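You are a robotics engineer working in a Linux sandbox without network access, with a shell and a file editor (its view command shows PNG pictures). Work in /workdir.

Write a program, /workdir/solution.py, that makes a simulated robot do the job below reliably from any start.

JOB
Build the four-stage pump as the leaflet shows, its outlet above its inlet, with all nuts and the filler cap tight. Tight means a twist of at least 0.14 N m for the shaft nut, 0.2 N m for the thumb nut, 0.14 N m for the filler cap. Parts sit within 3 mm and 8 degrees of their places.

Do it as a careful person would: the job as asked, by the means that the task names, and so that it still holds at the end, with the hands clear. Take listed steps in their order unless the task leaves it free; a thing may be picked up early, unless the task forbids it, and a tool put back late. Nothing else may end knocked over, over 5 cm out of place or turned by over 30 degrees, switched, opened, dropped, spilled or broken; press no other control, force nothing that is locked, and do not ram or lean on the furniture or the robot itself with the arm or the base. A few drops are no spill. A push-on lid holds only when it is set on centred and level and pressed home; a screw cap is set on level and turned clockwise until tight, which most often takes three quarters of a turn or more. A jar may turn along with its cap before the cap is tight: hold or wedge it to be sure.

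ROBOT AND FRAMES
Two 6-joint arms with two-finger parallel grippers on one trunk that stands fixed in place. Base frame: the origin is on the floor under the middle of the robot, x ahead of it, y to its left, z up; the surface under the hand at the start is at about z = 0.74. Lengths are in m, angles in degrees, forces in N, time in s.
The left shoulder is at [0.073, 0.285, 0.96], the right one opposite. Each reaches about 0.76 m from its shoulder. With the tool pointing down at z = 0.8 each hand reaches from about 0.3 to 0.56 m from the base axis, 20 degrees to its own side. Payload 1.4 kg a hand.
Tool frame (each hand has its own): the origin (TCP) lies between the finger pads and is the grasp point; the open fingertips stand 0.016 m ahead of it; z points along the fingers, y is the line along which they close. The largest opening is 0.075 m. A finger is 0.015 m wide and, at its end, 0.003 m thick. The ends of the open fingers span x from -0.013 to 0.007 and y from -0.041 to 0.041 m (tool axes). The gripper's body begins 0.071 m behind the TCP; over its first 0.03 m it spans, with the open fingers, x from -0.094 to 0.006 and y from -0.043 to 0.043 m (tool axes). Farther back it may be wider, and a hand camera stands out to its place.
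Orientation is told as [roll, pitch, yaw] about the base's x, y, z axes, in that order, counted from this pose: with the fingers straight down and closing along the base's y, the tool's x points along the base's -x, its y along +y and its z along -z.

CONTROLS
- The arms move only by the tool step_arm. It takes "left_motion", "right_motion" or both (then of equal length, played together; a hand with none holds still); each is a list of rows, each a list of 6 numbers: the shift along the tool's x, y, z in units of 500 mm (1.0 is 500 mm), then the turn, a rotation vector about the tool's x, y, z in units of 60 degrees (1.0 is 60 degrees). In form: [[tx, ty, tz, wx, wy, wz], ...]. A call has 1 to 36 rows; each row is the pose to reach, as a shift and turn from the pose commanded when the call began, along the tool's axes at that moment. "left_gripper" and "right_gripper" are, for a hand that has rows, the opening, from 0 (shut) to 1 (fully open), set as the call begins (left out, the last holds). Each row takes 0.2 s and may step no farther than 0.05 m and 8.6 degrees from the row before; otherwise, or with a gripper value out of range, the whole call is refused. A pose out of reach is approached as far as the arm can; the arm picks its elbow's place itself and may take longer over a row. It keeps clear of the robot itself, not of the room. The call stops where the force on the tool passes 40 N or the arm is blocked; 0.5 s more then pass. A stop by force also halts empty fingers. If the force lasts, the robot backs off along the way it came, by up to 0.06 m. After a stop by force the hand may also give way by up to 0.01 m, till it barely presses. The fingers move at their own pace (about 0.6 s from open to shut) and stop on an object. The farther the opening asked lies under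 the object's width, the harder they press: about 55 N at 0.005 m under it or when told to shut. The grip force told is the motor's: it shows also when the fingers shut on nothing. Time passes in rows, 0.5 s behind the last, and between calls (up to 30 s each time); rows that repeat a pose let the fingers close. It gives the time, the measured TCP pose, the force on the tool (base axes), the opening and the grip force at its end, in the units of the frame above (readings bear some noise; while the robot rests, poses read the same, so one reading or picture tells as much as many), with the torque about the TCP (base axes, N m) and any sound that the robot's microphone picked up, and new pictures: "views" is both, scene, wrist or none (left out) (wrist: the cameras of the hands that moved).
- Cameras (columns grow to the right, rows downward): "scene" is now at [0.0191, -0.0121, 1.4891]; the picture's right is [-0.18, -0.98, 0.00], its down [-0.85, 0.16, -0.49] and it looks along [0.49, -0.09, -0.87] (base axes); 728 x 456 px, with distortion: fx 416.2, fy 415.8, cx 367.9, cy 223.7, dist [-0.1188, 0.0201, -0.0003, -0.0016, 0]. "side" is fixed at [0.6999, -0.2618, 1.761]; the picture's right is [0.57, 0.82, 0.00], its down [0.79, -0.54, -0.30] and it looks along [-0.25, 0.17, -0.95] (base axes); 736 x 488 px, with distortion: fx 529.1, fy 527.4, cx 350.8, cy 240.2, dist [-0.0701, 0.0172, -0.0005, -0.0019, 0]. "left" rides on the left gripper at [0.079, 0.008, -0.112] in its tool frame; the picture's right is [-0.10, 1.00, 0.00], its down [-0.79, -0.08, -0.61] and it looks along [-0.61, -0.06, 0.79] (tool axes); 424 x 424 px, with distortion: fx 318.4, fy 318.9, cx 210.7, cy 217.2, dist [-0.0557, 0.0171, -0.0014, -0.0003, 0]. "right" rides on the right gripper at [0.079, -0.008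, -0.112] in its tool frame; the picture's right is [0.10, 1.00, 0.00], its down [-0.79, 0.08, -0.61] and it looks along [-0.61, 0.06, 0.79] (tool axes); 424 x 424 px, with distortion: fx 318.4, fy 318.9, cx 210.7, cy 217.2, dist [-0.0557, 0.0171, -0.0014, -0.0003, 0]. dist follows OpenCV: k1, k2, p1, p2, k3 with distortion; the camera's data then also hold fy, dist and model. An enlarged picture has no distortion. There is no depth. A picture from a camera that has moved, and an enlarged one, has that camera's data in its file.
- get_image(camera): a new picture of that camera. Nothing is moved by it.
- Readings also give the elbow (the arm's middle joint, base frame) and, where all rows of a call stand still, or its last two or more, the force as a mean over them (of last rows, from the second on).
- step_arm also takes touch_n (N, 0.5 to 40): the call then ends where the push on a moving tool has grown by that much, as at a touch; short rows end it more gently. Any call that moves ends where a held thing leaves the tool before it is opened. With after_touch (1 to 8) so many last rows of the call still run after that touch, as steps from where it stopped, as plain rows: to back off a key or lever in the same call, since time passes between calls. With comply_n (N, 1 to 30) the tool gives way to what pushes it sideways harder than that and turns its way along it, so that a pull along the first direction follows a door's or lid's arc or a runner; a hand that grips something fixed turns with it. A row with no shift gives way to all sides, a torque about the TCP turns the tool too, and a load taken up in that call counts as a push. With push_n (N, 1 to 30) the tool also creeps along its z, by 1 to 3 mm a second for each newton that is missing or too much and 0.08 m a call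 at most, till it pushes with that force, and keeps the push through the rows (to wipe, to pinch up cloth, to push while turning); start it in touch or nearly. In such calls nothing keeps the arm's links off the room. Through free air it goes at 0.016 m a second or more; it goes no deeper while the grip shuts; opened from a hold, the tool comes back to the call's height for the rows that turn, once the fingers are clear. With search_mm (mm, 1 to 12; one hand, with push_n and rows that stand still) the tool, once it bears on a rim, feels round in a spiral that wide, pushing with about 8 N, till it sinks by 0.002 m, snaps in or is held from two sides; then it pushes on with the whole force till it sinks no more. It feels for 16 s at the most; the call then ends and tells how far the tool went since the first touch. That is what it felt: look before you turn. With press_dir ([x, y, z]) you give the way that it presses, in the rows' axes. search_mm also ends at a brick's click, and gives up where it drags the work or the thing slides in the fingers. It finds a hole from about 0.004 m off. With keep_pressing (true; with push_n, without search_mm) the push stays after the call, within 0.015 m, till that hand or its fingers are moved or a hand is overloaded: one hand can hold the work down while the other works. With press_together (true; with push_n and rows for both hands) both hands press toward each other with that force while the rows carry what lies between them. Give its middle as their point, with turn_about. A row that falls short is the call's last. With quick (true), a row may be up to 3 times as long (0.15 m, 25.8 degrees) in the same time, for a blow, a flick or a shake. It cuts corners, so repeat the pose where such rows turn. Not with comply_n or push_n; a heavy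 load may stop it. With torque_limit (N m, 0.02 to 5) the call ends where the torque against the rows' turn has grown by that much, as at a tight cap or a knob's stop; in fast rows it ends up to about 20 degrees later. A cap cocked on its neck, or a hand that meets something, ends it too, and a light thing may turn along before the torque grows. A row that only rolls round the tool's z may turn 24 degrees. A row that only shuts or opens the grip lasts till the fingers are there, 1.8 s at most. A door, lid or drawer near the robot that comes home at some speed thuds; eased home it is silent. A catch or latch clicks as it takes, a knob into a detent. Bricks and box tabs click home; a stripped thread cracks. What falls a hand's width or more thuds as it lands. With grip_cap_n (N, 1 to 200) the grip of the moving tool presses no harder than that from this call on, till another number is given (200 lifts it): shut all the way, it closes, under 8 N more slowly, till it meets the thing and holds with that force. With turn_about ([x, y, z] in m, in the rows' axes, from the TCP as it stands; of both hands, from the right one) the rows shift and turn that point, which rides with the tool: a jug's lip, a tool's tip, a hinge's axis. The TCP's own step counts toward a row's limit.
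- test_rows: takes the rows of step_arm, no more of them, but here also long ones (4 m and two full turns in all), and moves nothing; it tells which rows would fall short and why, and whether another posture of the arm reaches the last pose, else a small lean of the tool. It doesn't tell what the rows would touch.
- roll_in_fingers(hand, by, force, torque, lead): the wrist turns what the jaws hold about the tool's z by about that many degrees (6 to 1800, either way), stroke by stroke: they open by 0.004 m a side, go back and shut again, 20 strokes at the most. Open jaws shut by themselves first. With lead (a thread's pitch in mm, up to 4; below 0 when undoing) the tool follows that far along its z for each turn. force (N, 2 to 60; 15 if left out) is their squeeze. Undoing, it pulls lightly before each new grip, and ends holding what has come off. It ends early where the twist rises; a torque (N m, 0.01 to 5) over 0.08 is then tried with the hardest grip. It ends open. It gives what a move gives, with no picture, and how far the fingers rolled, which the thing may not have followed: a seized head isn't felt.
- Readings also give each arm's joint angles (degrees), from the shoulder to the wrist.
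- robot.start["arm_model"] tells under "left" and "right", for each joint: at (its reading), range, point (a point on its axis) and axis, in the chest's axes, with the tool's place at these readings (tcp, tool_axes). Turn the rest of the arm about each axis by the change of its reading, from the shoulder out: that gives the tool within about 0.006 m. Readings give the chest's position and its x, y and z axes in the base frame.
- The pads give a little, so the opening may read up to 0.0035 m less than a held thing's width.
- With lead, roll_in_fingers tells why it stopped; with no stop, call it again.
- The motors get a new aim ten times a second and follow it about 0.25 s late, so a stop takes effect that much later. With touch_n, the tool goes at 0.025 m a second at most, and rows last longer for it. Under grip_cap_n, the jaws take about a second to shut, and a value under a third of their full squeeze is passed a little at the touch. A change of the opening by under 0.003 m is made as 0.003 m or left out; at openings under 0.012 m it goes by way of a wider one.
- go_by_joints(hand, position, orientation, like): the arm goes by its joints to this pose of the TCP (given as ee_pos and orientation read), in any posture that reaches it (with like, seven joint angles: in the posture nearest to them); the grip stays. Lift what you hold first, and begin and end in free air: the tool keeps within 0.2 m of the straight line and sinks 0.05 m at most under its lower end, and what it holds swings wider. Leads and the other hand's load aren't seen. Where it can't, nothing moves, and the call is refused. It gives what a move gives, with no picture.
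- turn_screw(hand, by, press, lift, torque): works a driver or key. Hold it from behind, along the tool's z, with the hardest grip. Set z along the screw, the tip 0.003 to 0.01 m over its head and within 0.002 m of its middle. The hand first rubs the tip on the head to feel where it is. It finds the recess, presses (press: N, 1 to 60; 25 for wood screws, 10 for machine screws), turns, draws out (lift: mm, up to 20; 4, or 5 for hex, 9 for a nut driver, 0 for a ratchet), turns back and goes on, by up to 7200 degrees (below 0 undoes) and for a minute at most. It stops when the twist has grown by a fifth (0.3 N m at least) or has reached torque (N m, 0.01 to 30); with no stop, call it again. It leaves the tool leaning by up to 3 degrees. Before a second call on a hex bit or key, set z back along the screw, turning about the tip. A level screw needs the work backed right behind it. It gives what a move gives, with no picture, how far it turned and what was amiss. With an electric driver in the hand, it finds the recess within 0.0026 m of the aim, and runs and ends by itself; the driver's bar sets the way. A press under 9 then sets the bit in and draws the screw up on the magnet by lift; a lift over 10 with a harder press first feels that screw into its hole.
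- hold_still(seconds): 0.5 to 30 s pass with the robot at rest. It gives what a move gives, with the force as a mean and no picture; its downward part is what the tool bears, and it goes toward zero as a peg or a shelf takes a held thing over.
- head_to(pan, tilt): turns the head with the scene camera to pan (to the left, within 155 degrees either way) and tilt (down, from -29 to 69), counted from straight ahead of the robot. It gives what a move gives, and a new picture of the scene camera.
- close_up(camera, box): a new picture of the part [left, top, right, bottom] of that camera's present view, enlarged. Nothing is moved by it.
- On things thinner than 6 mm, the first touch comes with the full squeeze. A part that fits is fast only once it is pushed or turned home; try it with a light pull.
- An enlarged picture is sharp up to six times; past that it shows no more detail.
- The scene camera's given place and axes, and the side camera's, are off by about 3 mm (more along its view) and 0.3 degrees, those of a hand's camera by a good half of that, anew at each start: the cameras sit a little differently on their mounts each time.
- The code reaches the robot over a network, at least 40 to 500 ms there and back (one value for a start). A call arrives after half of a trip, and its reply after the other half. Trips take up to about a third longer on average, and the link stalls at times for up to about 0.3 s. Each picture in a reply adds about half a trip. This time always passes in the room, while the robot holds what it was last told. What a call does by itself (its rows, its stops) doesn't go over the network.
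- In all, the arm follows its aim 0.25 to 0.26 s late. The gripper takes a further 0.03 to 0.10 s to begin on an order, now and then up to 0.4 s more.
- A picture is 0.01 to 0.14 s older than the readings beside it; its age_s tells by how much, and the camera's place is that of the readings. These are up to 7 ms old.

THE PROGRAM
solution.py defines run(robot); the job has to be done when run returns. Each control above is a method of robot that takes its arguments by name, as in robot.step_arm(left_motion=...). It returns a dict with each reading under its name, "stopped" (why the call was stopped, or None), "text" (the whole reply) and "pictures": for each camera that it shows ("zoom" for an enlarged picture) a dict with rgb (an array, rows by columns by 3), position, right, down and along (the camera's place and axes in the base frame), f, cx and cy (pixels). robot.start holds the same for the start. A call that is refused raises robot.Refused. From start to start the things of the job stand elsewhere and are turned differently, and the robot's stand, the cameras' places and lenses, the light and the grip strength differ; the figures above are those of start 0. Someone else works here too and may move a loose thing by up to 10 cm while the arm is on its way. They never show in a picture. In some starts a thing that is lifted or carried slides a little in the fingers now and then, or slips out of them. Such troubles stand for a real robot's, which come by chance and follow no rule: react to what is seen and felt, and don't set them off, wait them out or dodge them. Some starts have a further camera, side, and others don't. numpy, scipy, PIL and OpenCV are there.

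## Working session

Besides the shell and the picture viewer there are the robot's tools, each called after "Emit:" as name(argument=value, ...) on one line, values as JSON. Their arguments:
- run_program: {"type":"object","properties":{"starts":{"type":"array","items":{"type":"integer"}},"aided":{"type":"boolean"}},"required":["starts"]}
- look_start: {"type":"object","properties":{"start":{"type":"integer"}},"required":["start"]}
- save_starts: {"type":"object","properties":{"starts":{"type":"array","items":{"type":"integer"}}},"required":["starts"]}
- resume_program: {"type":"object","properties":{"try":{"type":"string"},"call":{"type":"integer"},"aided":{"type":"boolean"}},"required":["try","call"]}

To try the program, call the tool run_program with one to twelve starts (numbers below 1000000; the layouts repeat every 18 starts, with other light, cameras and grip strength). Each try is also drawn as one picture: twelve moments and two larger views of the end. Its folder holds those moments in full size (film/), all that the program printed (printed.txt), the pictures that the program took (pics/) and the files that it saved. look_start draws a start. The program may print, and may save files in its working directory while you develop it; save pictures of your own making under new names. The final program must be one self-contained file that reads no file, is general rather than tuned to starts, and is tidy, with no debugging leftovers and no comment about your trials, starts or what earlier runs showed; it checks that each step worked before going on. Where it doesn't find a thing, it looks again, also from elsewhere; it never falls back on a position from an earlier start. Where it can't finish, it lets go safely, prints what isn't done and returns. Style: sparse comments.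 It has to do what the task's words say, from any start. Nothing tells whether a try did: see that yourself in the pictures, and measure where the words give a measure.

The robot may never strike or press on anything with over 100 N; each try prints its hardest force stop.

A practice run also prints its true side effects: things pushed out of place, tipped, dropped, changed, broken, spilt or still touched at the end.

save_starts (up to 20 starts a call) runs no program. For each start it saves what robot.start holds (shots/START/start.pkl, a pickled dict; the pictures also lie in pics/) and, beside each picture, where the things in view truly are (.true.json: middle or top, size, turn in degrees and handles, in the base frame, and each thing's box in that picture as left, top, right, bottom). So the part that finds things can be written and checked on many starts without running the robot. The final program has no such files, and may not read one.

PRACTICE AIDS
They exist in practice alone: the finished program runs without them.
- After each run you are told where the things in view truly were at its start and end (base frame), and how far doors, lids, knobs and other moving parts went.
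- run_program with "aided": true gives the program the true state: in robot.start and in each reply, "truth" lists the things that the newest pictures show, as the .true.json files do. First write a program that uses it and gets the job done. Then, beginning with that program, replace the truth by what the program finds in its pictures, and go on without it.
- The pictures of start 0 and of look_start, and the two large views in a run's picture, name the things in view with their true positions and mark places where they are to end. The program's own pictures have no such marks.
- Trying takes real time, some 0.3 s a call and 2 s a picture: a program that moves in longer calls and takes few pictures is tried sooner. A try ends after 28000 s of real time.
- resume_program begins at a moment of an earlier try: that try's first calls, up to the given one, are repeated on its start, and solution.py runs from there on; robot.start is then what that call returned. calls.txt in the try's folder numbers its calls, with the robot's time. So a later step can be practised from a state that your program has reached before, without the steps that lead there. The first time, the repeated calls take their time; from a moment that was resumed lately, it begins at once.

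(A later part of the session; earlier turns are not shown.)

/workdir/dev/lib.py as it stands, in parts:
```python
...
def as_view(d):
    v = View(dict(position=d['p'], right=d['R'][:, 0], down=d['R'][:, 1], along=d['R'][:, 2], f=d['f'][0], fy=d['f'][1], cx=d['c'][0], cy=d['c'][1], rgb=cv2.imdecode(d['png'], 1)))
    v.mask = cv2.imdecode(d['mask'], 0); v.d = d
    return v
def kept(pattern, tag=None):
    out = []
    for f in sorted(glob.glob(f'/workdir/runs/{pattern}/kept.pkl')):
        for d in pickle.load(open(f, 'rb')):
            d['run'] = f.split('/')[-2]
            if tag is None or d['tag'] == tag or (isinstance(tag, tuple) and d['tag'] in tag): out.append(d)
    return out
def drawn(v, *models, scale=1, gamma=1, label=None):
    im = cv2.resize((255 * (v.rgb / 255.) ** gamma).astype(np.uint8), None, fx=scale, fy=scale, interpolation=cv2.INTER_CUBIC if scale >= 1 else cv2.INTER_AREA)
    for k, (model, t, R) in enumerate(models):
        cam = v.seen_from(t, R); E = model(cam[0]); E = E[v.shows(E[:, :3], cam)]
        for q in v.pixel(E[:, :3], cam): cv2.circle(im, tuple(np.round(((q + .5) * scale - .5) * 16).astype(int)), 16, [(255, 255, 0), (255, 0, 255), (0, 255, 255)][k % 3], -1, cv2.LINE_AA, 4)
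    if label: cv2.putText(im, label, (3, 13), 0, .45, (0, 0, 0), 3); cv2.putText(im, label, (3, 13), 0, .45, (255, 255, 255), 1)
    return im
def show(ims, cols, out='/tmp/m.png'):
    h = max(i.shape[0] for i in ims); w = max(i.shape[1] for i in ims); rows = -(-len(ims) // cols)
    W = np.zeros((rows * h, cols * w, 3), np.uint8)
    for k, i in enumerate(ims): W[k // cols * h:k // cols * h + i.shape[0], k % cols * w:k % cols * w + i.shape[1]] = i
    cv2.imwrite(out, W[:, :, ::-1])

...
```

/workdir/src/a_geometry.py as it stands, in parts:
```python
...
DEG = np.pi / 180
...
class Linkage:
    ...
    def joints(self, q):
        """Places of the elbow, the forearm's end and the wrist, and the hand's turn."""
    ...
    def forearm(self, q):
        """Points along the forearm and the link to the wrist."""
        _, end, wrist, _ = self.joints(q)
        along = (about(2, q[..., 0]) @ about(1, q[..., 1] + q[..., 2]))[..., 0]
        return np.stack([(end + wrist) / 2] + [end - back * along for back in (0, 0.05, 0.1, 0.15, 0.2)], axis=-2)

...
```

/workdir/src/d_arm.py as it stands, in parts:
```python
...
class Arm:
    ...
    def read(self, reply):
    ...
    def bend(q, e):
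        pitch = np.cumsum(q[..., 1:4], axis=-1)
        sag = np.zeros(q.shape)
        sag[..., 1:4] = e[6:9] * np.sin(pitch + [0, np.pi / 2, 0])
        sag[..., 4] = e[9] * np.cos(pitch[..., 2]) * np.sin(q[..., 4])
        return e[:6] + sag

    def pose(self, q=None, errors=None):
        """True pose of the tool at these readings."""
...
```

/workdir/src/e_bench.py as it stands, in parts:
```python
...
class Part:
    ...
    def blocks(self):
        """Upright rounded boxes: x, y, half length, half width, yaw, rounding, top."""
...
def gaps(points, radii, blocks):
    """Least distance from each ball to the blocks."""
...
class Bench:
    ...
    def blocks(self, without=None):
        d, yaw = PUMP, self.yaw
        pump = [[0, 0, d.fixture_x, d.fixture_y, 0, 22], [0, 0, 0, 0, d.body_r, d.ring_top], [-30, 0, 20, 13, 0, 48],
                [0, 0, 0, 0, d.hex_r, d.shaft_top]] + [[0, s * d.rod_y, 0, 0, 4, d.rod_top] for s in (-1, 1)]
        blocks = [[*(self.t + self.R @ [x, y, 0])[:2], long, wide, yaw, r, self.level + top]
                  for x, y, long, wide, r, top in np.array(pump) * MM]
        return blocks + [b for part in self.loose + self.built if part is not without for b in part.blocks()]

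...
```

```bash
cd /workdir; awk '$1>=84 && $1<=98' runs/028_start113/log.txt | cut -c1-170; grep -h "left the tool" -B3 runs/02[0-8]*/log.txt | cut -c1-110 | tail -30; grep -h " go " runs/028*/log.txt | awk '$6<-4' | cut -c1-90
cat > /tmp/a.py <<'E'
exec(open('/workdir/dev/lib.py').read())
ims=[]
for run,calls in (('028_start115',(826,829,882)),('028_start120',(753,768,769))):
    for d in kept(run):
        if d['call'] in calls:
            v=as_view(d); ims.append(drawn(v,scale=.8,gamma=.7,label=f"{run} {d['call']} {d['tag']}"))
show(ims,3)
E
python3 /tmp/a.py
```

```text
  85   130 sight impeller 0.72 [ 1.09 -3.65  0.97] [ 0.12  0.19 39.32]
  85   130 plan impeller left {'cost': 8.131, 'lean': 50.0, 'pick': -50.677, 'place': -0.111, 'lowest': 0.122}
  85   130 go left spare 2.0 route [0] [16.6  22.73 16.6 ]
  87   133 sight impeller 0.70 [0.29 0.06 0.22] [ 0.11  0.21 39.17]
  91   141    >> step_arm None the left forearm leant on something, up to 6 N
  92   143    >> step_arm None the left forearm leant on something, up to 7 N
  93   144    >> step_arm None the left forearm leant on something, up to 5 N
  94   146    >> step_arm None the left forearm leant on something, up to 5 N
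  95   147    >> step_arm None the left forearm leant on something, up to 6 N
  95   147 gripped impeller miss 3.8 width 45.8 [ 2.31 -0.08  3.83] [ 4.7 -0.4  1.2]
  96   149    >> step_arm None the left forearm leant on something, up to 5 N
  96   149 go left spare 2.0 route [15] [13.87 23.19 13.87]
  98   154 held impeller 0.57 [ 0.06 -0.07  0.4 ] [-0.3  -0.02 -0.25]
 545   792 -20 [ 0.64 -0.65 -1.27] aim [ 2.47 -4.01  0.74] [ 0.09 -0.04  0.17] [ 1.5  0.2 -0.7] 0.017
 546   794 -25 [ 0.32 -0.9   0.5 ] aim [ 2.78 -4.77  1.23] [0.03 0.01 0.3 ] [5.9 2.4 0.6] 0.0169
 547   795 -30 [ 0.05 -0.77  0.24] aim [ 2.79 -5.36  1.47] [ 0.08 -0.1   0.32] [-4.8 -5.8 -0.2] 0.0169
 548   797    >> step_arm stopped in row 4 (right hand): the held thing left the tool; the commanded pose is n
--
1265  1964 go right spare 0.9 route [0] [20.37 21.64 20.37]
1267  1966 sight cap 0.80 [-0.54 -0.25  0.52] [-0.13  0.26 13.46]
1274  1976 gripped cap miss 1.8 width 27.5 [-1.61  0.64  0.33] [ 1.   0.3 -0.6]
1275  1978    >> step_arm stopped in row 5 (right hand): the held thing left the tool; the commanded pose is n
--
 984  1452 go left spare 2.0 route [0] [26.3  41.29 26.3 ]
 986  1454 sight thumb nut 0.76 [-1.53 -0.79  0.46] [-0.35  0.01 13.54]
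 994  1467 gripped thumb nut miss 3.6 width 24.8 [ 1.63 -0.34  3.23] [ 2.7 -1.6  0. ]
 995  1469    >> step_arm stopped in row 5 (left hand): the held thing left the tool; the commanded pose is no
 772  1113 go left spare -7.7 route [45] [11.56 13.78 11.56]
 348   575 go left spare -4.2 route [39] [20.79 47.5  20.79]
 495   821 go left spare -6.4 route [33] [11.99 45.94 12.  ]
 504   840 go left spare -6.6 route [26] [ 7.96  8.89 13.87]
 340   383 go left spare -4.7 route [7] [15.55 37.88 15.55]
 354   430 go left spare -8.1 route [41] [11.81 12.06 13.87]
 458   729 go left spare -8.1 route [7] [10.95 40.46 12.48]
 848  1455 go left spare -6.7 route [26] [ 9.99  9.99 11.56]
```

View /tmp/m.png

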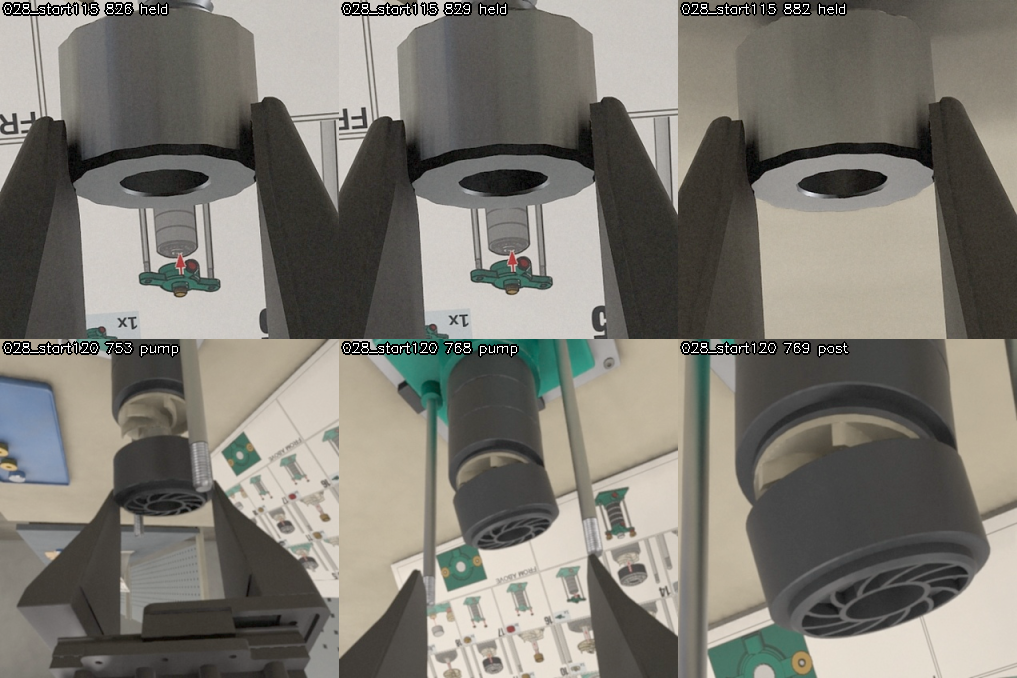

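View /workdir/runs/028_start115/film.png

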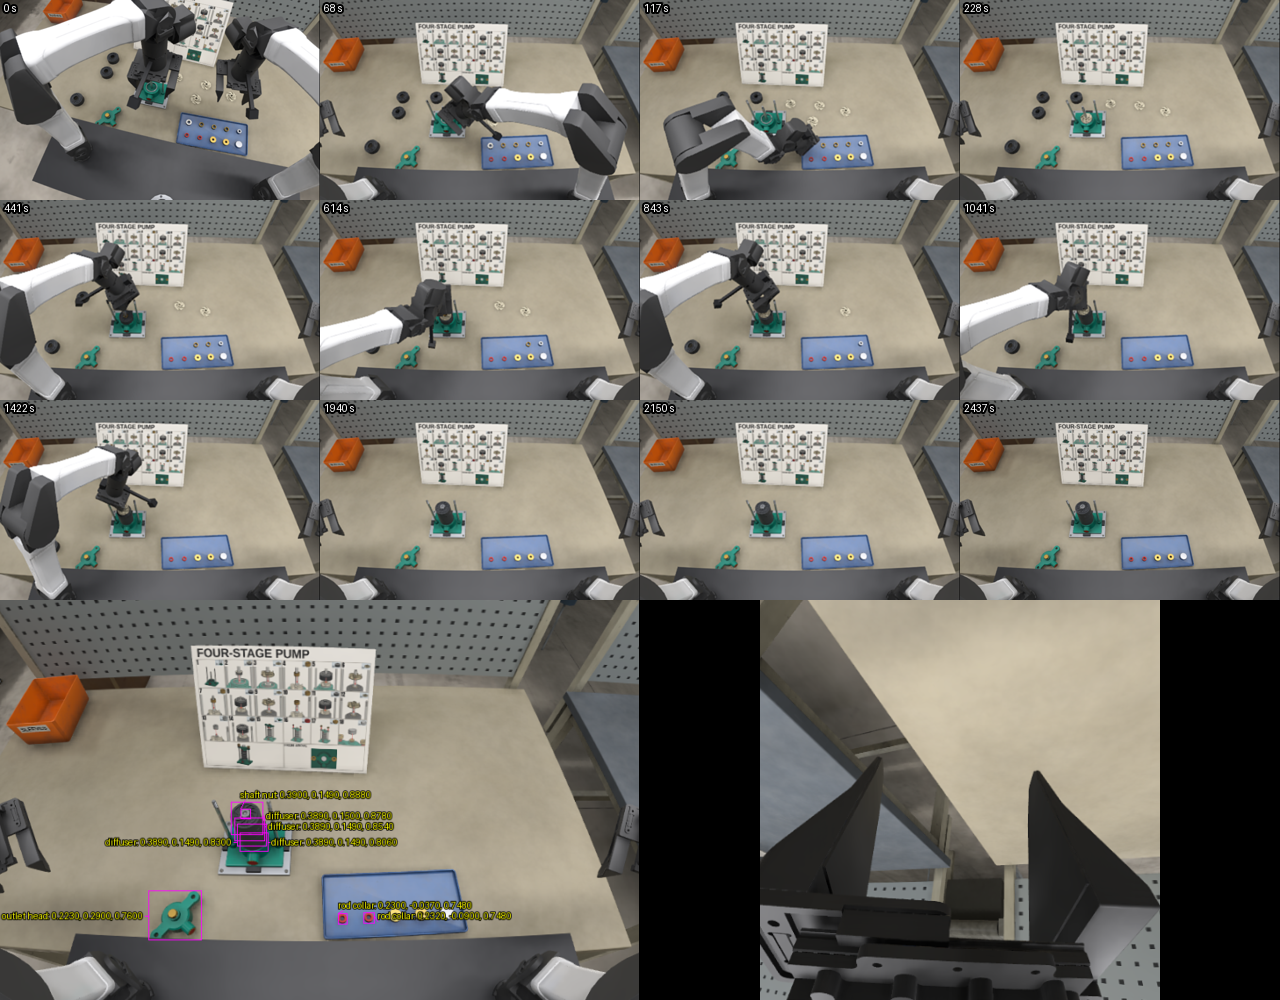

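```bash
cd /workdir; grep identify runs/028_start115/log.txt | awk '$1<40 || ($1>1170 && $1<1280)' | cut -c1-80 | awk '{printf "%s;", $0}' | tr -s ' ' | cut -c1-2500; echo; cat src/b_vision.py
```

```text
 6 5 identify [0.2 0.3] 49 None 0.42; 7 5 identify [0.27 0.48] 40 diffuser 0.74; 8 5 identify [0.53 0.39] 38 diffuser 0.69; 9 5 identify [0.44 0.4 ] 37 diffuser 0.74; 10 5 identify [0.53 0.22] 36 diffuser 0.68; 11 5 identify [ 0.49 -0.09] 28 impeller 0.78; 12 5 identify [0.5 0.05] 28 impeller 0.79; 13 5 identify [ 0.41 -0.05] 27 impeller 0.77; 14 5 identify [ 0.46 -0.21] 27 impeller 0.77; 15 5 identify [ 0.17 -0.51] 20 None 0.42; 16 5 identify [ 0.17 -0.46] 20 None 0.42; 17 5 identify [ 0.17 -0.41] 20 None 0.42; 18 5 identify [ 0.17 -0.37] 20 None 0.42; 19 5 identify [ 0.17 -0.32] 20 None 0.42; 20 5 identify [ 0.17 -0.28] 20 None 0.42; 21 5 identify [ 0.17 -0.23] 20 None 0.42; 22 5 identify [0.17 0.02] 20 None 0.42; 23 5 identify [0.17 0.07] 20 None 0.42; 24 5 identify [0.17 0.11] 20 None 0.42; 25 5 identify [0.17 0.16] 20 None 0.42; 26 5 identify [0.17 0.2 ] 20 None 0.42; 27 5 identify [0.17 0.37] 20 None 0.42; 28 5 identify [0.17 0.41] 20 None 0.42; 29 5 identify [0.17 0.46] 20 None 0.42; 30 5 identify [0.27 0.28] 19 None 0.42; 31 5 identify [ 0.17 -0.19] 18 None 0.42; 32 5 identify [ 0.17 -0.14] 18 None 0.42; 33 5 identify [ 0.17 -0.1 ] 18 None 0.42; 34 5 identify [0.17 0.5 ] 18 None 0.42; 35 5 identify [ 0.17 -0.06] 16 None 0.42;1176 1620 identify [0.2 0.3] 50 None 0.42;1177 1620 identify [ 0.17 -0.51] 20 None 0.42;1178 1620 identify [ 0.17 -0.46] 20 None 0.42;1179 1620 identify [ 0.17 -0.41] 20 None 0.42;1180 1620 identify [ 0.17 -0.37] 20 None 0.42;1181 1620 identify [ 0.17 -0.32] 20 None 0.42;1182 1620 identify [ 0.17 -0.28] 20 None 0.42;1183 1620 identify [ 0.17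 -0.23] 20 None 0.42;1184 1620 identify [0.17 0.02] 20 None 0.42;1185 1620 identify [0.17 0.07] 20 None 0.42;1186 1620 identify [0.17 0.11] 20 None 0.42;1187 1620 identify [0.17 0.16] 20 None 0.42;1188 1620 identify [0.17 0.2 ] 20 None 0.42;1189 1620 identify [0.17 0.37] 20 None 0.42;1190 1620 identify [0.17 0.41] 20 None 0.42;1191 1620 identify [0.17 0.46] 20 None 0.42;1192 1620 identify [0.27 0.28] 19 None 0.42;1193 1620 identify [ 0.17 -0.19] 18 None 0.42;1194 1620 identify [ 0.17 -0.14] 18 None 0.42;1195 1620 identify [ 0.17 -0.1 ] 18 None 0.42;1196 1620 identify [0.17 0.5 ] 18 None 0.42;1197 1620 identify [ 0.17 -0.06] 16 None 0.42;1198 1620 identify [ 0.17 -0.02] 16 None 0.42;1199 1620 identify [0.16 0.24] 12 None 0.42;1200 1620 identify [0.26 0.31] 8 None 0.42;1203 1620 identify [0.24 0.29] 35 None 0.42;1204 1620 identify [0.22 0.33] 10 None 0.42;1205 1620 identify [0.4 0.25] 7 None 0



# ---------------------------------------------------------------- pictures and edge models

LIGHT, GREEN, RED, WARM, ANY = range(5)


class View:
    """An undistorted picture with its camera's pose."""

    def __init__(self, picture):
        self.p = np.array(picture["position"], float)
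        self.R = Rotation.from_matrix(np.c_[picture["right"], picture["down"], picture["along"]]).as_matrix()
        self.f = np.array([picture["f"], picture.get("fy", picture["f"])])
        self.c = np.array([picture["cx"], picture["cy"]])
        self.dist = np.array(picture.get("dist", np.zeros(5)), float)
        self.K = np.array([[self.f[0], 0, self.c[0]], [0, self.f[1], self.c[1]], [0, 0, 1]])
        self.rgb = np.ascontiguousarray(picture["rgb"])
        if self.dist.any():
            self.rgb = cv2.undistort(self.rgb, self.K, self.dist)
        self.size = np.array(self.rgb.shape[1::-1])
        r, g, b = cv2.split(cv2.GaussianBlur(self.rgb.astype(np.float32), (0, 0), 0.8) / 100)
        self.channels = np.dstack([(r + g + b) / 3, g - r, r - g, (r + g) / 2 - b])
        self.mask = np.zeros(self.rgb.shape[:2], np.uint8)

    def pixel(self, X, camera=None):
        p, R = camera or (self.p, self.R)
        Y = (X - p) @ R
        return Y[..., :2] / np.maximum(Y[..., 2:], 1e-3) * self.f + self.c

    def ray(self, uv):
        n = (np.asarray(uv, float) - self.c) / self.f
        return np.concatenate([n, np.ones(n.shape[:-1] + (1,))], -1) @ self.R.T

    def on_level(self, uv, z):
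        d = self.ray(uv)
        return self.p + d * (z - self.p[2]) / d[..., 2:]

    def seen_from(self, t, R):
        """The camera's pose in the frame of a thing at (t, R)."""
        return (self.p - t) @ R, R.T @ self.R

    def sample(self, X, image=None):
        u = self.pixel(X).astype(np.float32).reshape(X.shape[0], -1, 2)
        image = self.rgb if image is None else image
        values = cv2.remap(image, u[..., 0], u[..., 1], cv2.INTER_LINEAR, borderMode=cv2.BORDER_REPLICATE)
        return values.reshape(X.shape[:-1] + image.shape[2:]).astype(np.float32)

    def shows(self, X, camera=None, border=3):
        u = self.pixel(X, camera)
        k = np.clip(u, 0, self.size - 1).astype(int)
        return (u > border).all(-1) & (u < self.size - 1 - border).all(-1) & (self.mask[k[..., 1], k[..., 0]] == 0)

    def cover(self, X, grow=2):
        """Masks the convex outline of these points."""
        outline = cv2.convexHull(np.clip(self.pixel(X), -5000, 5000).astype(np.int32))
        cv2.fillConvexPoly(self.mask, outline, 1)
        cv2.polylines(self.mask, [outline], True, 1, 2 * grow + 1)

    def box_round(self, X, camera=None):
        """The part of this camera's raw picture that holds the points."""
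        p, R = camera or (self.p, self.R)
        u = cv2.projectPoints((X - p) @ R, np.zeros(3), np.zeros(3), self.K, self.dist)[0][:, 0]
        half = self.size / 2 * np.clip((np.ptp(u, axis=0) / self.size).max(), 1 / 6, 0.97)
        middle = np.clip((u.min(0) + u.max(0)) / 2, half, self.size - half)
        return [float(v) for v in np.r_[middle - half, middle + half]]


# An edge model has one row a point: place, tangent, outward direction, channel, sign of the step outward.
def edge_points(X, tangent, outward, channel, sign):
    n = len(X)
    return np.c_[X, np.broadcast_to(tangent, (n, 3)), np.broadcast_to(outward, (n, 3)),
                 np.full(n, channel), np.full(n, sign)]


def line(a, b, outward, channel=ANY, sign=0, n=12):
    a, b = np.array(a, float), np.array(b, float)
    return edge_points(a + (np.arange(n)[:, None] + 0.5) / n * (b - a), unit(b - a), outward, channel, sign)


def ring(centre, radius, channel=ANY, sign=0, n=36, middle=0.0, half=180.0, axes=EYE):
    a = (middle - half + 2 * half * (np.arange(n) + 0.5) / n) * DEG
    outward = np.outer(np.cos(a), axes[0]) + np.outer(np.sin(a), axes[1])
    tangent = np.outer(-np.sin(a), axes[0]) + np.outer(np.cos(a), axes[1])
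    return edge_points(centre + radius * outward, tangent, outward, channel, sign)


def flanks(centre, radius, low, high, eye, channel=ANY, sign=0, n=10):
    """The two outlines of an upright cylinder."""
    foot = np.array([centre[0], centre[1], 0])
    spread = np.arccos(min(radius / np.hypot(*(eye - foot)[:2]), 1)) / DEG
    sides = [toward(bearing(eye - foot) + s * spread) for s in (-1, 1)]
    return np.vstack([line(foot + radius * o + low * UP, foot + radius * o + high * UP, o, channel, sign, n)
                      for o in sides])


def unhidden(E, eye, cylinders=(), boxes=(), slack=0.0004):
    X = E[:, :3]
    d = eye - X
    d = np.where(np.abs(d) < 1e-9, 1e-9, d)
    hidden = np.zeros(len(X), bool)
    for x, y, radius, low, high in cylinders:
        o = X[:, :2] - [x, y]
        a, b = (d[:, :2] ** 2).sum(1), (o * d[:, :2]).sum(1)
        disc = b * b - a * ((o * o).sum(1) - (radius - slack) ** 2)
        root = np.sqrt(np.maximum(disc, 0))
        u, v = (low + slack - X[:, 2]) / d[:, 2], (high - slack - X[:, 2]) / d[:, 2]
        enter = np.maximum((-b - root) / a, np.minimum(u, v)).clip(min=0)
        hidden |= (disc > 0) & (enter < np.minimum((-b + root) / a, np.maximum(u, v)).clip(max=1))
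    for low, high in boxes:
        u, v = (np.add(low, slack) - X) / d, (np.subtract(high, slack) - X) / d
        hidden |= np.minimum(u, v).max(1).clip(min=0) < np.maximum(u, v).min(1).clip(max=1)
    return E[~hidden]


def edge_pixels(view, E, camera):
    u = view.pixel(E[:, :3], camera)
    tangent = unit(view.pixel(E[:, :3] + 1e-4 * E[:, 3:6], camera) - u + 1e-9)
    normal = tangent[:, ::-1] * [1, -1]
    outward = view.pixel(E[:, :3] + 1e-4 * E[:, 6:9], camera) - u
    return u, normal * np.where((outward * normal).sum(1) < 0, -1, 1)[:, None], tangent


def find_steps(view, E, u, normal, tangent, span):
    """Offsets and strengths of the steps in colour across each edge point."""
    k = np.arange(-span - 1, span + 2)
    profile = 0
    for side in (-1.5, 0, 1.5):
        xy = (u[:, None] + side * tangent[:, None] + k[None, :, None] * normal[:, None]).astype(np.float32)
        profile = profile + cv2.remap(view.channels, xy[..., 0], xy[..., 1], cv2.INTER_LINEAR,
                                      borderMode=cv2.BORDER_REPLICATE) / 3
    G = (profile[:, 2:] - profile[:, :-2]) / 2
    channel = E[:, 9].astype(int)
    signed = np.take_along_axis(G, np.minimum(channel, WARM)[:, None, None], 2)[..., 0] * E[:, 10:11]
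    either = np.sqrt(G[..., LIGHT] ** 2 + G[..., GREEN] ** 2 + 2 * G[..., WARM] ** 2)
    S = np.where((channel == ANY)[:, None], either, signed.clip(min=0))
    S = S / (profile[..., LIGHT].mean(1, keepdims=True) + 0.15)
    before, here, after = S[:, :-2], S[:, 1:-1], S[:, 2:]
    peak = (here > before) & (here >= after) & (here > 0.012) & (here > 0.3 * here.max(1, keepdims=True))
    offset = np.arange(1 - span, span) + 0.5 * (before - after) / np.where(peak, before - 2 * here + after, -1)
    return np.where(peak, offset, 1e3), here


def likely_shifts(view, E, camera, reach, count):
    """Shifts in the picture that lay the model's edges on those seen."""
    k = max(1, int(np.ceil(reach / 22)))
    w, h = view.size // k
    small = cv2.resize(view.channels[:h * k, :w * k], (w, h), interpolation=cv2.INTER_AREA)
    small = cv2.GaussianBlur(small, (0, 0), 1.0)
    free = cv2.resize(view.mask, (w, h), interpolation=cv2.INTER_NEAREST)[..., None] == 0
    m = int(np.ceil(reach / k))
    gy, gx = (np.pad(g * free / (small[..., :1] + 0.15), ((m + 1, m + 2), (m + 1, m + 2), (0, 0)))
              for g in np.gradient(small, axis=(0, 1)))
    u, normal, _ = edge_pixels(view, E, camera)
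    votes = np.zeros((2 * m + 1, 2 * m + 1), np.float32)
    for (x, y), n, e in zip(np.round((u + 0.5) / k + 0.5).astype(int), normal.astype(np.float32), E):
        dx, dy = gx[y:y + 2 * m + 1, x:x + 2 * m + 1], gy[y:y + 2 * m + 1, x:x + 2 * m + 1]
        across, along = dx * n[0] + dy * n[1], dx * n[1] - dy * n[0]
        if e[9] == ANY:
            weights = np.float32([1, 1, 0, 2])
            vote = 0.6 * (np.sqrt(across ** 2 @ weights) - np.sqrt(along ** 2 @ weights))
        else:
            vote = across[..., int(e[9])] * e[10] - 0.7 * np.abs(along[..., int(e[9])])
        vote = vote.clip(min=0)
        votes += vote / (vote + 0.03)
    shifts = []
    for _ in range(count):
        y, x = np.unravel_index(votes.argmax(), votes.shape)
        shifts.append(np.array([x - m, y - m], float) * k)
        votes[max(0, y - 3):y + 4, max(0, x - 3):x + 4] = 0
    return shifts, k


def pixel_motion(view, X, t, R):
    """Motion in the picture of a thing's points for each of its six twists."""
    W = X @ R.T
    Y = (W + t - view.p) @ view.R
    D = view.R.T[None, :2] - (Y[:, :2] / Y[:, 2:])[:, :, None] * view.R.T[None, 2:]
    D = D * view.f[None, :, None] / Y[:, 2, None, None]
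    return np.concatenate([D, np.cross(W[:, None], D)], 2)


class Fit:
    """A model laid on a picture: its pose, how sure that is, and how well the edges agree."""

    def __init__(self, t, R, score=-1.0, cov=None):
        self.t, self.R, self.score, self.cov = t, R, score, cov


def twisted(t, R, twist):
    return t + twist[:3], rotation(twist[3:]) @ R


def slack(shift, turn):
    """One-sigma twists from shifts in mm and turns in degrees along the base axes."""
    return np.diag(np.r_[np.broadcast_to(shift, 3) / 1000, np.broadcast_to(turn, 3) * DEG])


def widened(cov, shift, turn):
    return np.linalg.cholesky(cov + slack(shift, turn) ** 2)


def fit_model(view, model, t0, R0, B, count=3, noise=1.5):
    """Pose of a model near (t0, R0); the columns of B are the one-sigma twists that it may be off by."""
    def visible(t, R):
        camera = view.seen_from(t, R)
        E = model(camera[0])
        return E[view.shows(E[:, :3], camera)], camera

    best = Fit(t0, R0)
    first, camera = visible(t0, R0)
    if len(first) < 8:
        return best
    motion = pixel_motion(view, first[:, :3], t0, R0) @ B
    common = motion.mean(0)
    shifts, grain = likely_shifts(view, first, camera, np.clip(3 * np.linalg.norm(common, 2), 6, 130), count)
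    wide = np.clip(2 * np.sqrt(((motion - common) ** 2).sum((1, 2)).mean()), 2 * grain + 3, 22)
    for shift in shifts:
        x = common.T @ np.linalg.solve(common @ common.T + np.eye(2), shift)
        for span in (wide, wide * 0.6 + 1, wide * 0.3 + 2, 4, 3):
            t, R = twisted(t0, R0, B @ x)
            E, camera = visible(t, R)
            if len(E) < 8:
                break
            u, normal, tangent = edge_pixels(view, E, camera)
            offsets, strengths = find_steps(view, E, u, normal, tangent, int(span) + 2)
            A = np.einsum("ni,nij->nj", normal, pixel_motion(view, E[:, :3], t, R)) @ B
            relative = strengths / (strengths.max(1, keepdims=True) + 1e-6)
            rows, start = np.arange(len(E)), x
            for scale in np.geomspace(span * 0.6, max(span * 0.25, 0.8), 4):
                misses = offsets - (A @ (x - start))[:, None]
                pick = np.argmax(relative / (1 + (misses / scale) ** 2), 1)
                miss, clear = misses[rows, pick], strengths[rows, pick] / (strengths[rows, pick] + 0.02)
                weight = clear / (1 + (miss / scale) ** 2) ** 2 / max(noise, scale) ** 2
                H = (A * weight[:, None]).T @ A + np.eye(len(x))
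                x = x + np.linalg.solve(H, A.T @ (weight * miss) - x)
        else:
            score = (np.exp(-0.5 * miss ** 2) * clear).sum() / max(len(E), len(first)) - 0.002 * x @ x
            if score > best.score:
                best = Fit(*twisted(t0, R0, B @ x), score, B @ np.linalg.inv(H) @ B.T)
    return best


def search_model(view, model, t0, R0, B, enough=0.5, tries=12):
    """Fits anew from spread guesses of distance and turn until the fit is good."""
    guesses = np.random.default_rng(0).normal(size=(tries, B.shape[1]))
    best = fit_model(view, model, t0, R0, B)
    for guess in guesses:
        if best.score > enough:
            break
        t, R = twisted(t0, R0, B @ guess)
        back = rotation(np.cross(unit(t - view.p), unit(t0 - view.p)))
        fit = fit_model(view, model, view.p + back @ (t - view.p), back @ R, B, count=2)
        best = max(best, fit, key=lambda f: f.score)
    return best
```

```bash
cd /workdir; cat > /tmp/a.py <<'E'
exec(open('/workdir/dev/lib.py').read())
import io
def load(run, tag):
    n, b = pickle.load(open(f'/workdir/runs/{run}/ckpt.pkl', 'rb'))[tag]
    class U(pickle.Unpickler):
        def persistent_load(s, k): return None if k == 'robot' else globals()[k]
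    return U(io.BytesIO(b)).load()
job=load('028_start113',1); arm=job.arms[0]; b=job.bench
print(b.t, b.walls)
for m in pickle.load(open('runs/028_start113/moves.pkl','rb')):
    if m[0] in (86,88,89,90,91,94,96):
        q=m[6]; F=arm.link.forearm(q); p,R=arm.pose(q)
        print(m[0],(q/DEG).round(1),p.round(3),'gap',(gaps(F,0.04,[x for x in b.blocks() if x[6]>b.level+.1])*1e3).round(), 'true', (gaps(arm.link.forearm(q+arm.bend(q,arm.errors))+arm.errors[10:13],0.04,[x for x in b.blocks() if x[6]>b.level+.1])*1e3).round())
        if m[0]==91: print(F.round(3), arm.link.joints(q)[:3], arm.errors[10:13])
print(np.round([x for x in b.blocks() if x[6]>b.level+.1],3))
E
python3 /tmp/a.py; cat >> dev/lib.py <<'E'
import io
def load(run, tag):
    n, b = pickle.load(open(f'/workdir/runs/{run}/ckpt.pkl', 'rb'))[tag]
    class U(pickle.Unpickler):
        def persistent_load(s, k): return None if k == 'robot' else globals()[k]
    return U(io.BytesIO(b)).load()
E
grep -l "leant" runs/*/log.txt; ls runs/028_start113/film
```

```text
[0.4874 0.1484 0.74  ] [[np.float64(0.858892403166376), np.float64(0.10900000000000007), 0.15, np.float64(0.216), np.float64(4.504262801425273), 0, 1.04]]
86 [ -8.3  62.3 -21.4 -80.5 -31.2 -26.9] [0.634 0.143 0.775] gap [ 31.  20.  32.  67. 111. 157.] true [ 20.  12.  32.  72. 117. 164.]
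88 [ -8.3  62.9 -21.8 -80.6 -31.3 -27. ] [0.634 0.144 0.771] gap [ 32.  19.  30.  64. 108. 154.] true [ 21.  11.  29.  68. 114. 161.]
89 [ -8.4  64.1 -21.5 -82.4 -31.3 -27. ] [0.635 0.143 0.762] gap [ 31.  15.  21.  56. 100. 147.] true [ 20.   5.  21.  60. 106. 154.]
90 [ -8.2  64.3 -21.7 -82.9 -31.3 -26.9] [0.637 0.144 0.761] gap [ 32.  15.  21.  56.  99. 146.] true [ 21.   5.  20.  60. 105. 153.]
91 [ -8.2  64.4 -21.5 -83.1 -31.5 -26.9] [0.636 0.144 0.76 ] gap [ 32.  15.  20.  55.  99. 146.] true [ 21.   5.  19.  59. 105. 153.]
[[0.557 0.228 0.923]
 [0.534 0.232 0.951]
 [0.497 0.237 0.985]
 [0.461 0.242 1.019]
 [0.425 0.248 1.053]
 [0.388 0.253 1.087]] (array([0.3154, 0.2632, 1.0741]), array([0.5336, 0.2318, 0.9515]), array([0.5809, 0.225 , 0.8951])) [-0.0107 -0.002   0.0037]
94 [ -8.2  64.4 -21.5 -82.9 -31.5 -27.1] [0.635 0.144 0.759] gap [ 32.  15.  20.  55.  98. 145.] true [ 20.   5.  19.  59. 104. 152.]
96 [ -8.   61.6 -21.6 -79.7 -31.6 -27. ] [0.635 0.145 0.782] gap [ 33.  25.  38.  73. 116. 162.] true [ 22.  18.  38.  77. 122. 169.]
[[ 0.487  0.148  0.     0.    -0.111  0.006  0.894]
 [ 0.487  0.098  0.     0.    -0.111  0.004  0.937]
 [ 0.488  0.198  0.     0.    -0.111  0.004  0.937]]
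runs/028_start113/log.txt
00_0s.png
01_48s.png
02_130s.png
03_205s.png
04_410s.png
05_635s.png
06_875s.png
07_1082s.png
08_1478s.png
09_1827s.png
10_2378s.png
11_2512s.png
```

```bash
cd /workdir; cat > /tmp/a.py <<'E'
exec(open('/workdir/dev/lib.py').read())
np.set_printoptions(precision=1)
job=load('028_start125',12); arm=job.arms[0]; b=job.bench
raw={n:r for n,_,r,_ in pickle.load(open(f'runs/028_start125/raw.pkl','rb'))}
for n,hand,aim0,q0,goal,aim,q,sp,keep,held in pickle.load(open(f'runs/028_start125/moves.pkl','rb')):
    if 674<=n<=690: print(n,hand,'goal',goal/DEG,'miss',(q-goal)/DEG,'at',(arm.pose(q)[0]-b.t)*1e3,'want',(arm.pose(goal)[0]-b.t)*1e3,raw[n]['left_ft_force'])
ims=[drawn(as_view(d),gamma=.7,label=f"{d['call']} {d['tag']}") for d in kept('028_start125','pump') if d['call'] in (673,677,679,681)]
show(ims,4)
E
python3 /tmp/a.py; awk '$1>=668 && $1<=678' runs/028_start125/log.txt | cut -c1-120
```

```text
675 right goal [-47.9 -17.1  28.9 -30.9   6.   16.9] miss [-0.1 -0.1  0.1 -0.3  0.4  0.4] at [-375.    22.1  245.2] want [-375.8   22.8  244.9] [0.6, 0.1, 0.1]
676 left goal [-18.6  40.9 -20.5 -59.5  -7.4  -7.6] miss [ 1.8 -0.2 -0.   0.4  3.4 -0.2] at [  1.1  30.9 188.2] want [ -7.    4.  187.4] [-1.8, 6.6, 3.1]
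678 left goal [-24.   42.6 -23.9 -55.9  16.2  19. ] miss [ 2.3  0.3 -0.3 -0.1  4.7 -1.3] at [  3.9  35.8 188.9] want [ -8.1  -0.  187.4] [-7.4, 9.9, -2.6]
680 left goal [-28.   60.1 -57.9 -25.4  35.2  50.5] miss [-0.   1.3 -3.5  2.1  1.5 -0. ] at [ -4.9  -0.8 193.6] want [ -7.   -4.  187.4] [-5.7, 3.7, 0.8]
682 left goal [-28.   57.1 -47.3 -33.   35.2  50.5] miss [ 0.1  0.5 -0.2  0.5  0.3  0. ] at [-10.1  -0.3 161.5] want [ -9.1  -2.7 166.1] [-3.9, 2.4, -1.4]
686 left goal [-19.1  41.8 -17.3 -63.6  -7.   -7.2] miss [0.2 0.4 0.1 0.6 0.9 0.3] at [ -8.8   4.9 161.2] want [ -7.9  -0.5 166.9] [3.5, -2.1, -1.0]
688 left goal [-27.8  58.2 -50.2 -31.3  35.1  50.3] miss [ 0.1 -0.2  0.4 -0.6 -0.1 -0.2] at [ -5.3  -1.6 169.9] want [ -6.6  -2.4 169.8] [0.5, -0.6, 1.5]
690 left goal [-19.1  41.8 -17.3 -63.7  -7.   -7.2] miss [ 0.1 -0.  -0.3 -0.1  0.5  0.4] at [ -5.4   1.4 169. ] want [ -7.9  -0.5 166.7] [-3.8, 2.3, -0.8]
 668   985 pump 0.67 [-0.97  1.12  1.61] [ 0.18 -0.    0.15]
 669   988 lower 148.0 [ 0.25 -1.15  0.7 ] [1.5 0.4 1.9]
 669   988 first turn 15 z 148.7
 671   991 go right spare 2.0 route [0] [ 9.23  9.23 24.3 ]
 673   993 pump 0.66 [ 0.42 -0.64  1.25] [0.16 0.07 0.13]
 674   993 on post shaft nut 0.62 [  0.09  -0.5  149.31] [ 0.3   0.15 -0.69]
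 674   993 strokes left 42.5 30.220424780729736 -29.779575219270264
 674   993 go right spare 2.0 route [0] [24.55 24.55 54.3 ]
 675   999 go left spare 2.0 route [0] [-0.52 48.28 -0.52]
 677  1003 pump 0.61 [-0.89 -4.48  2.19] [-0.04  0.1  -0.09]
```

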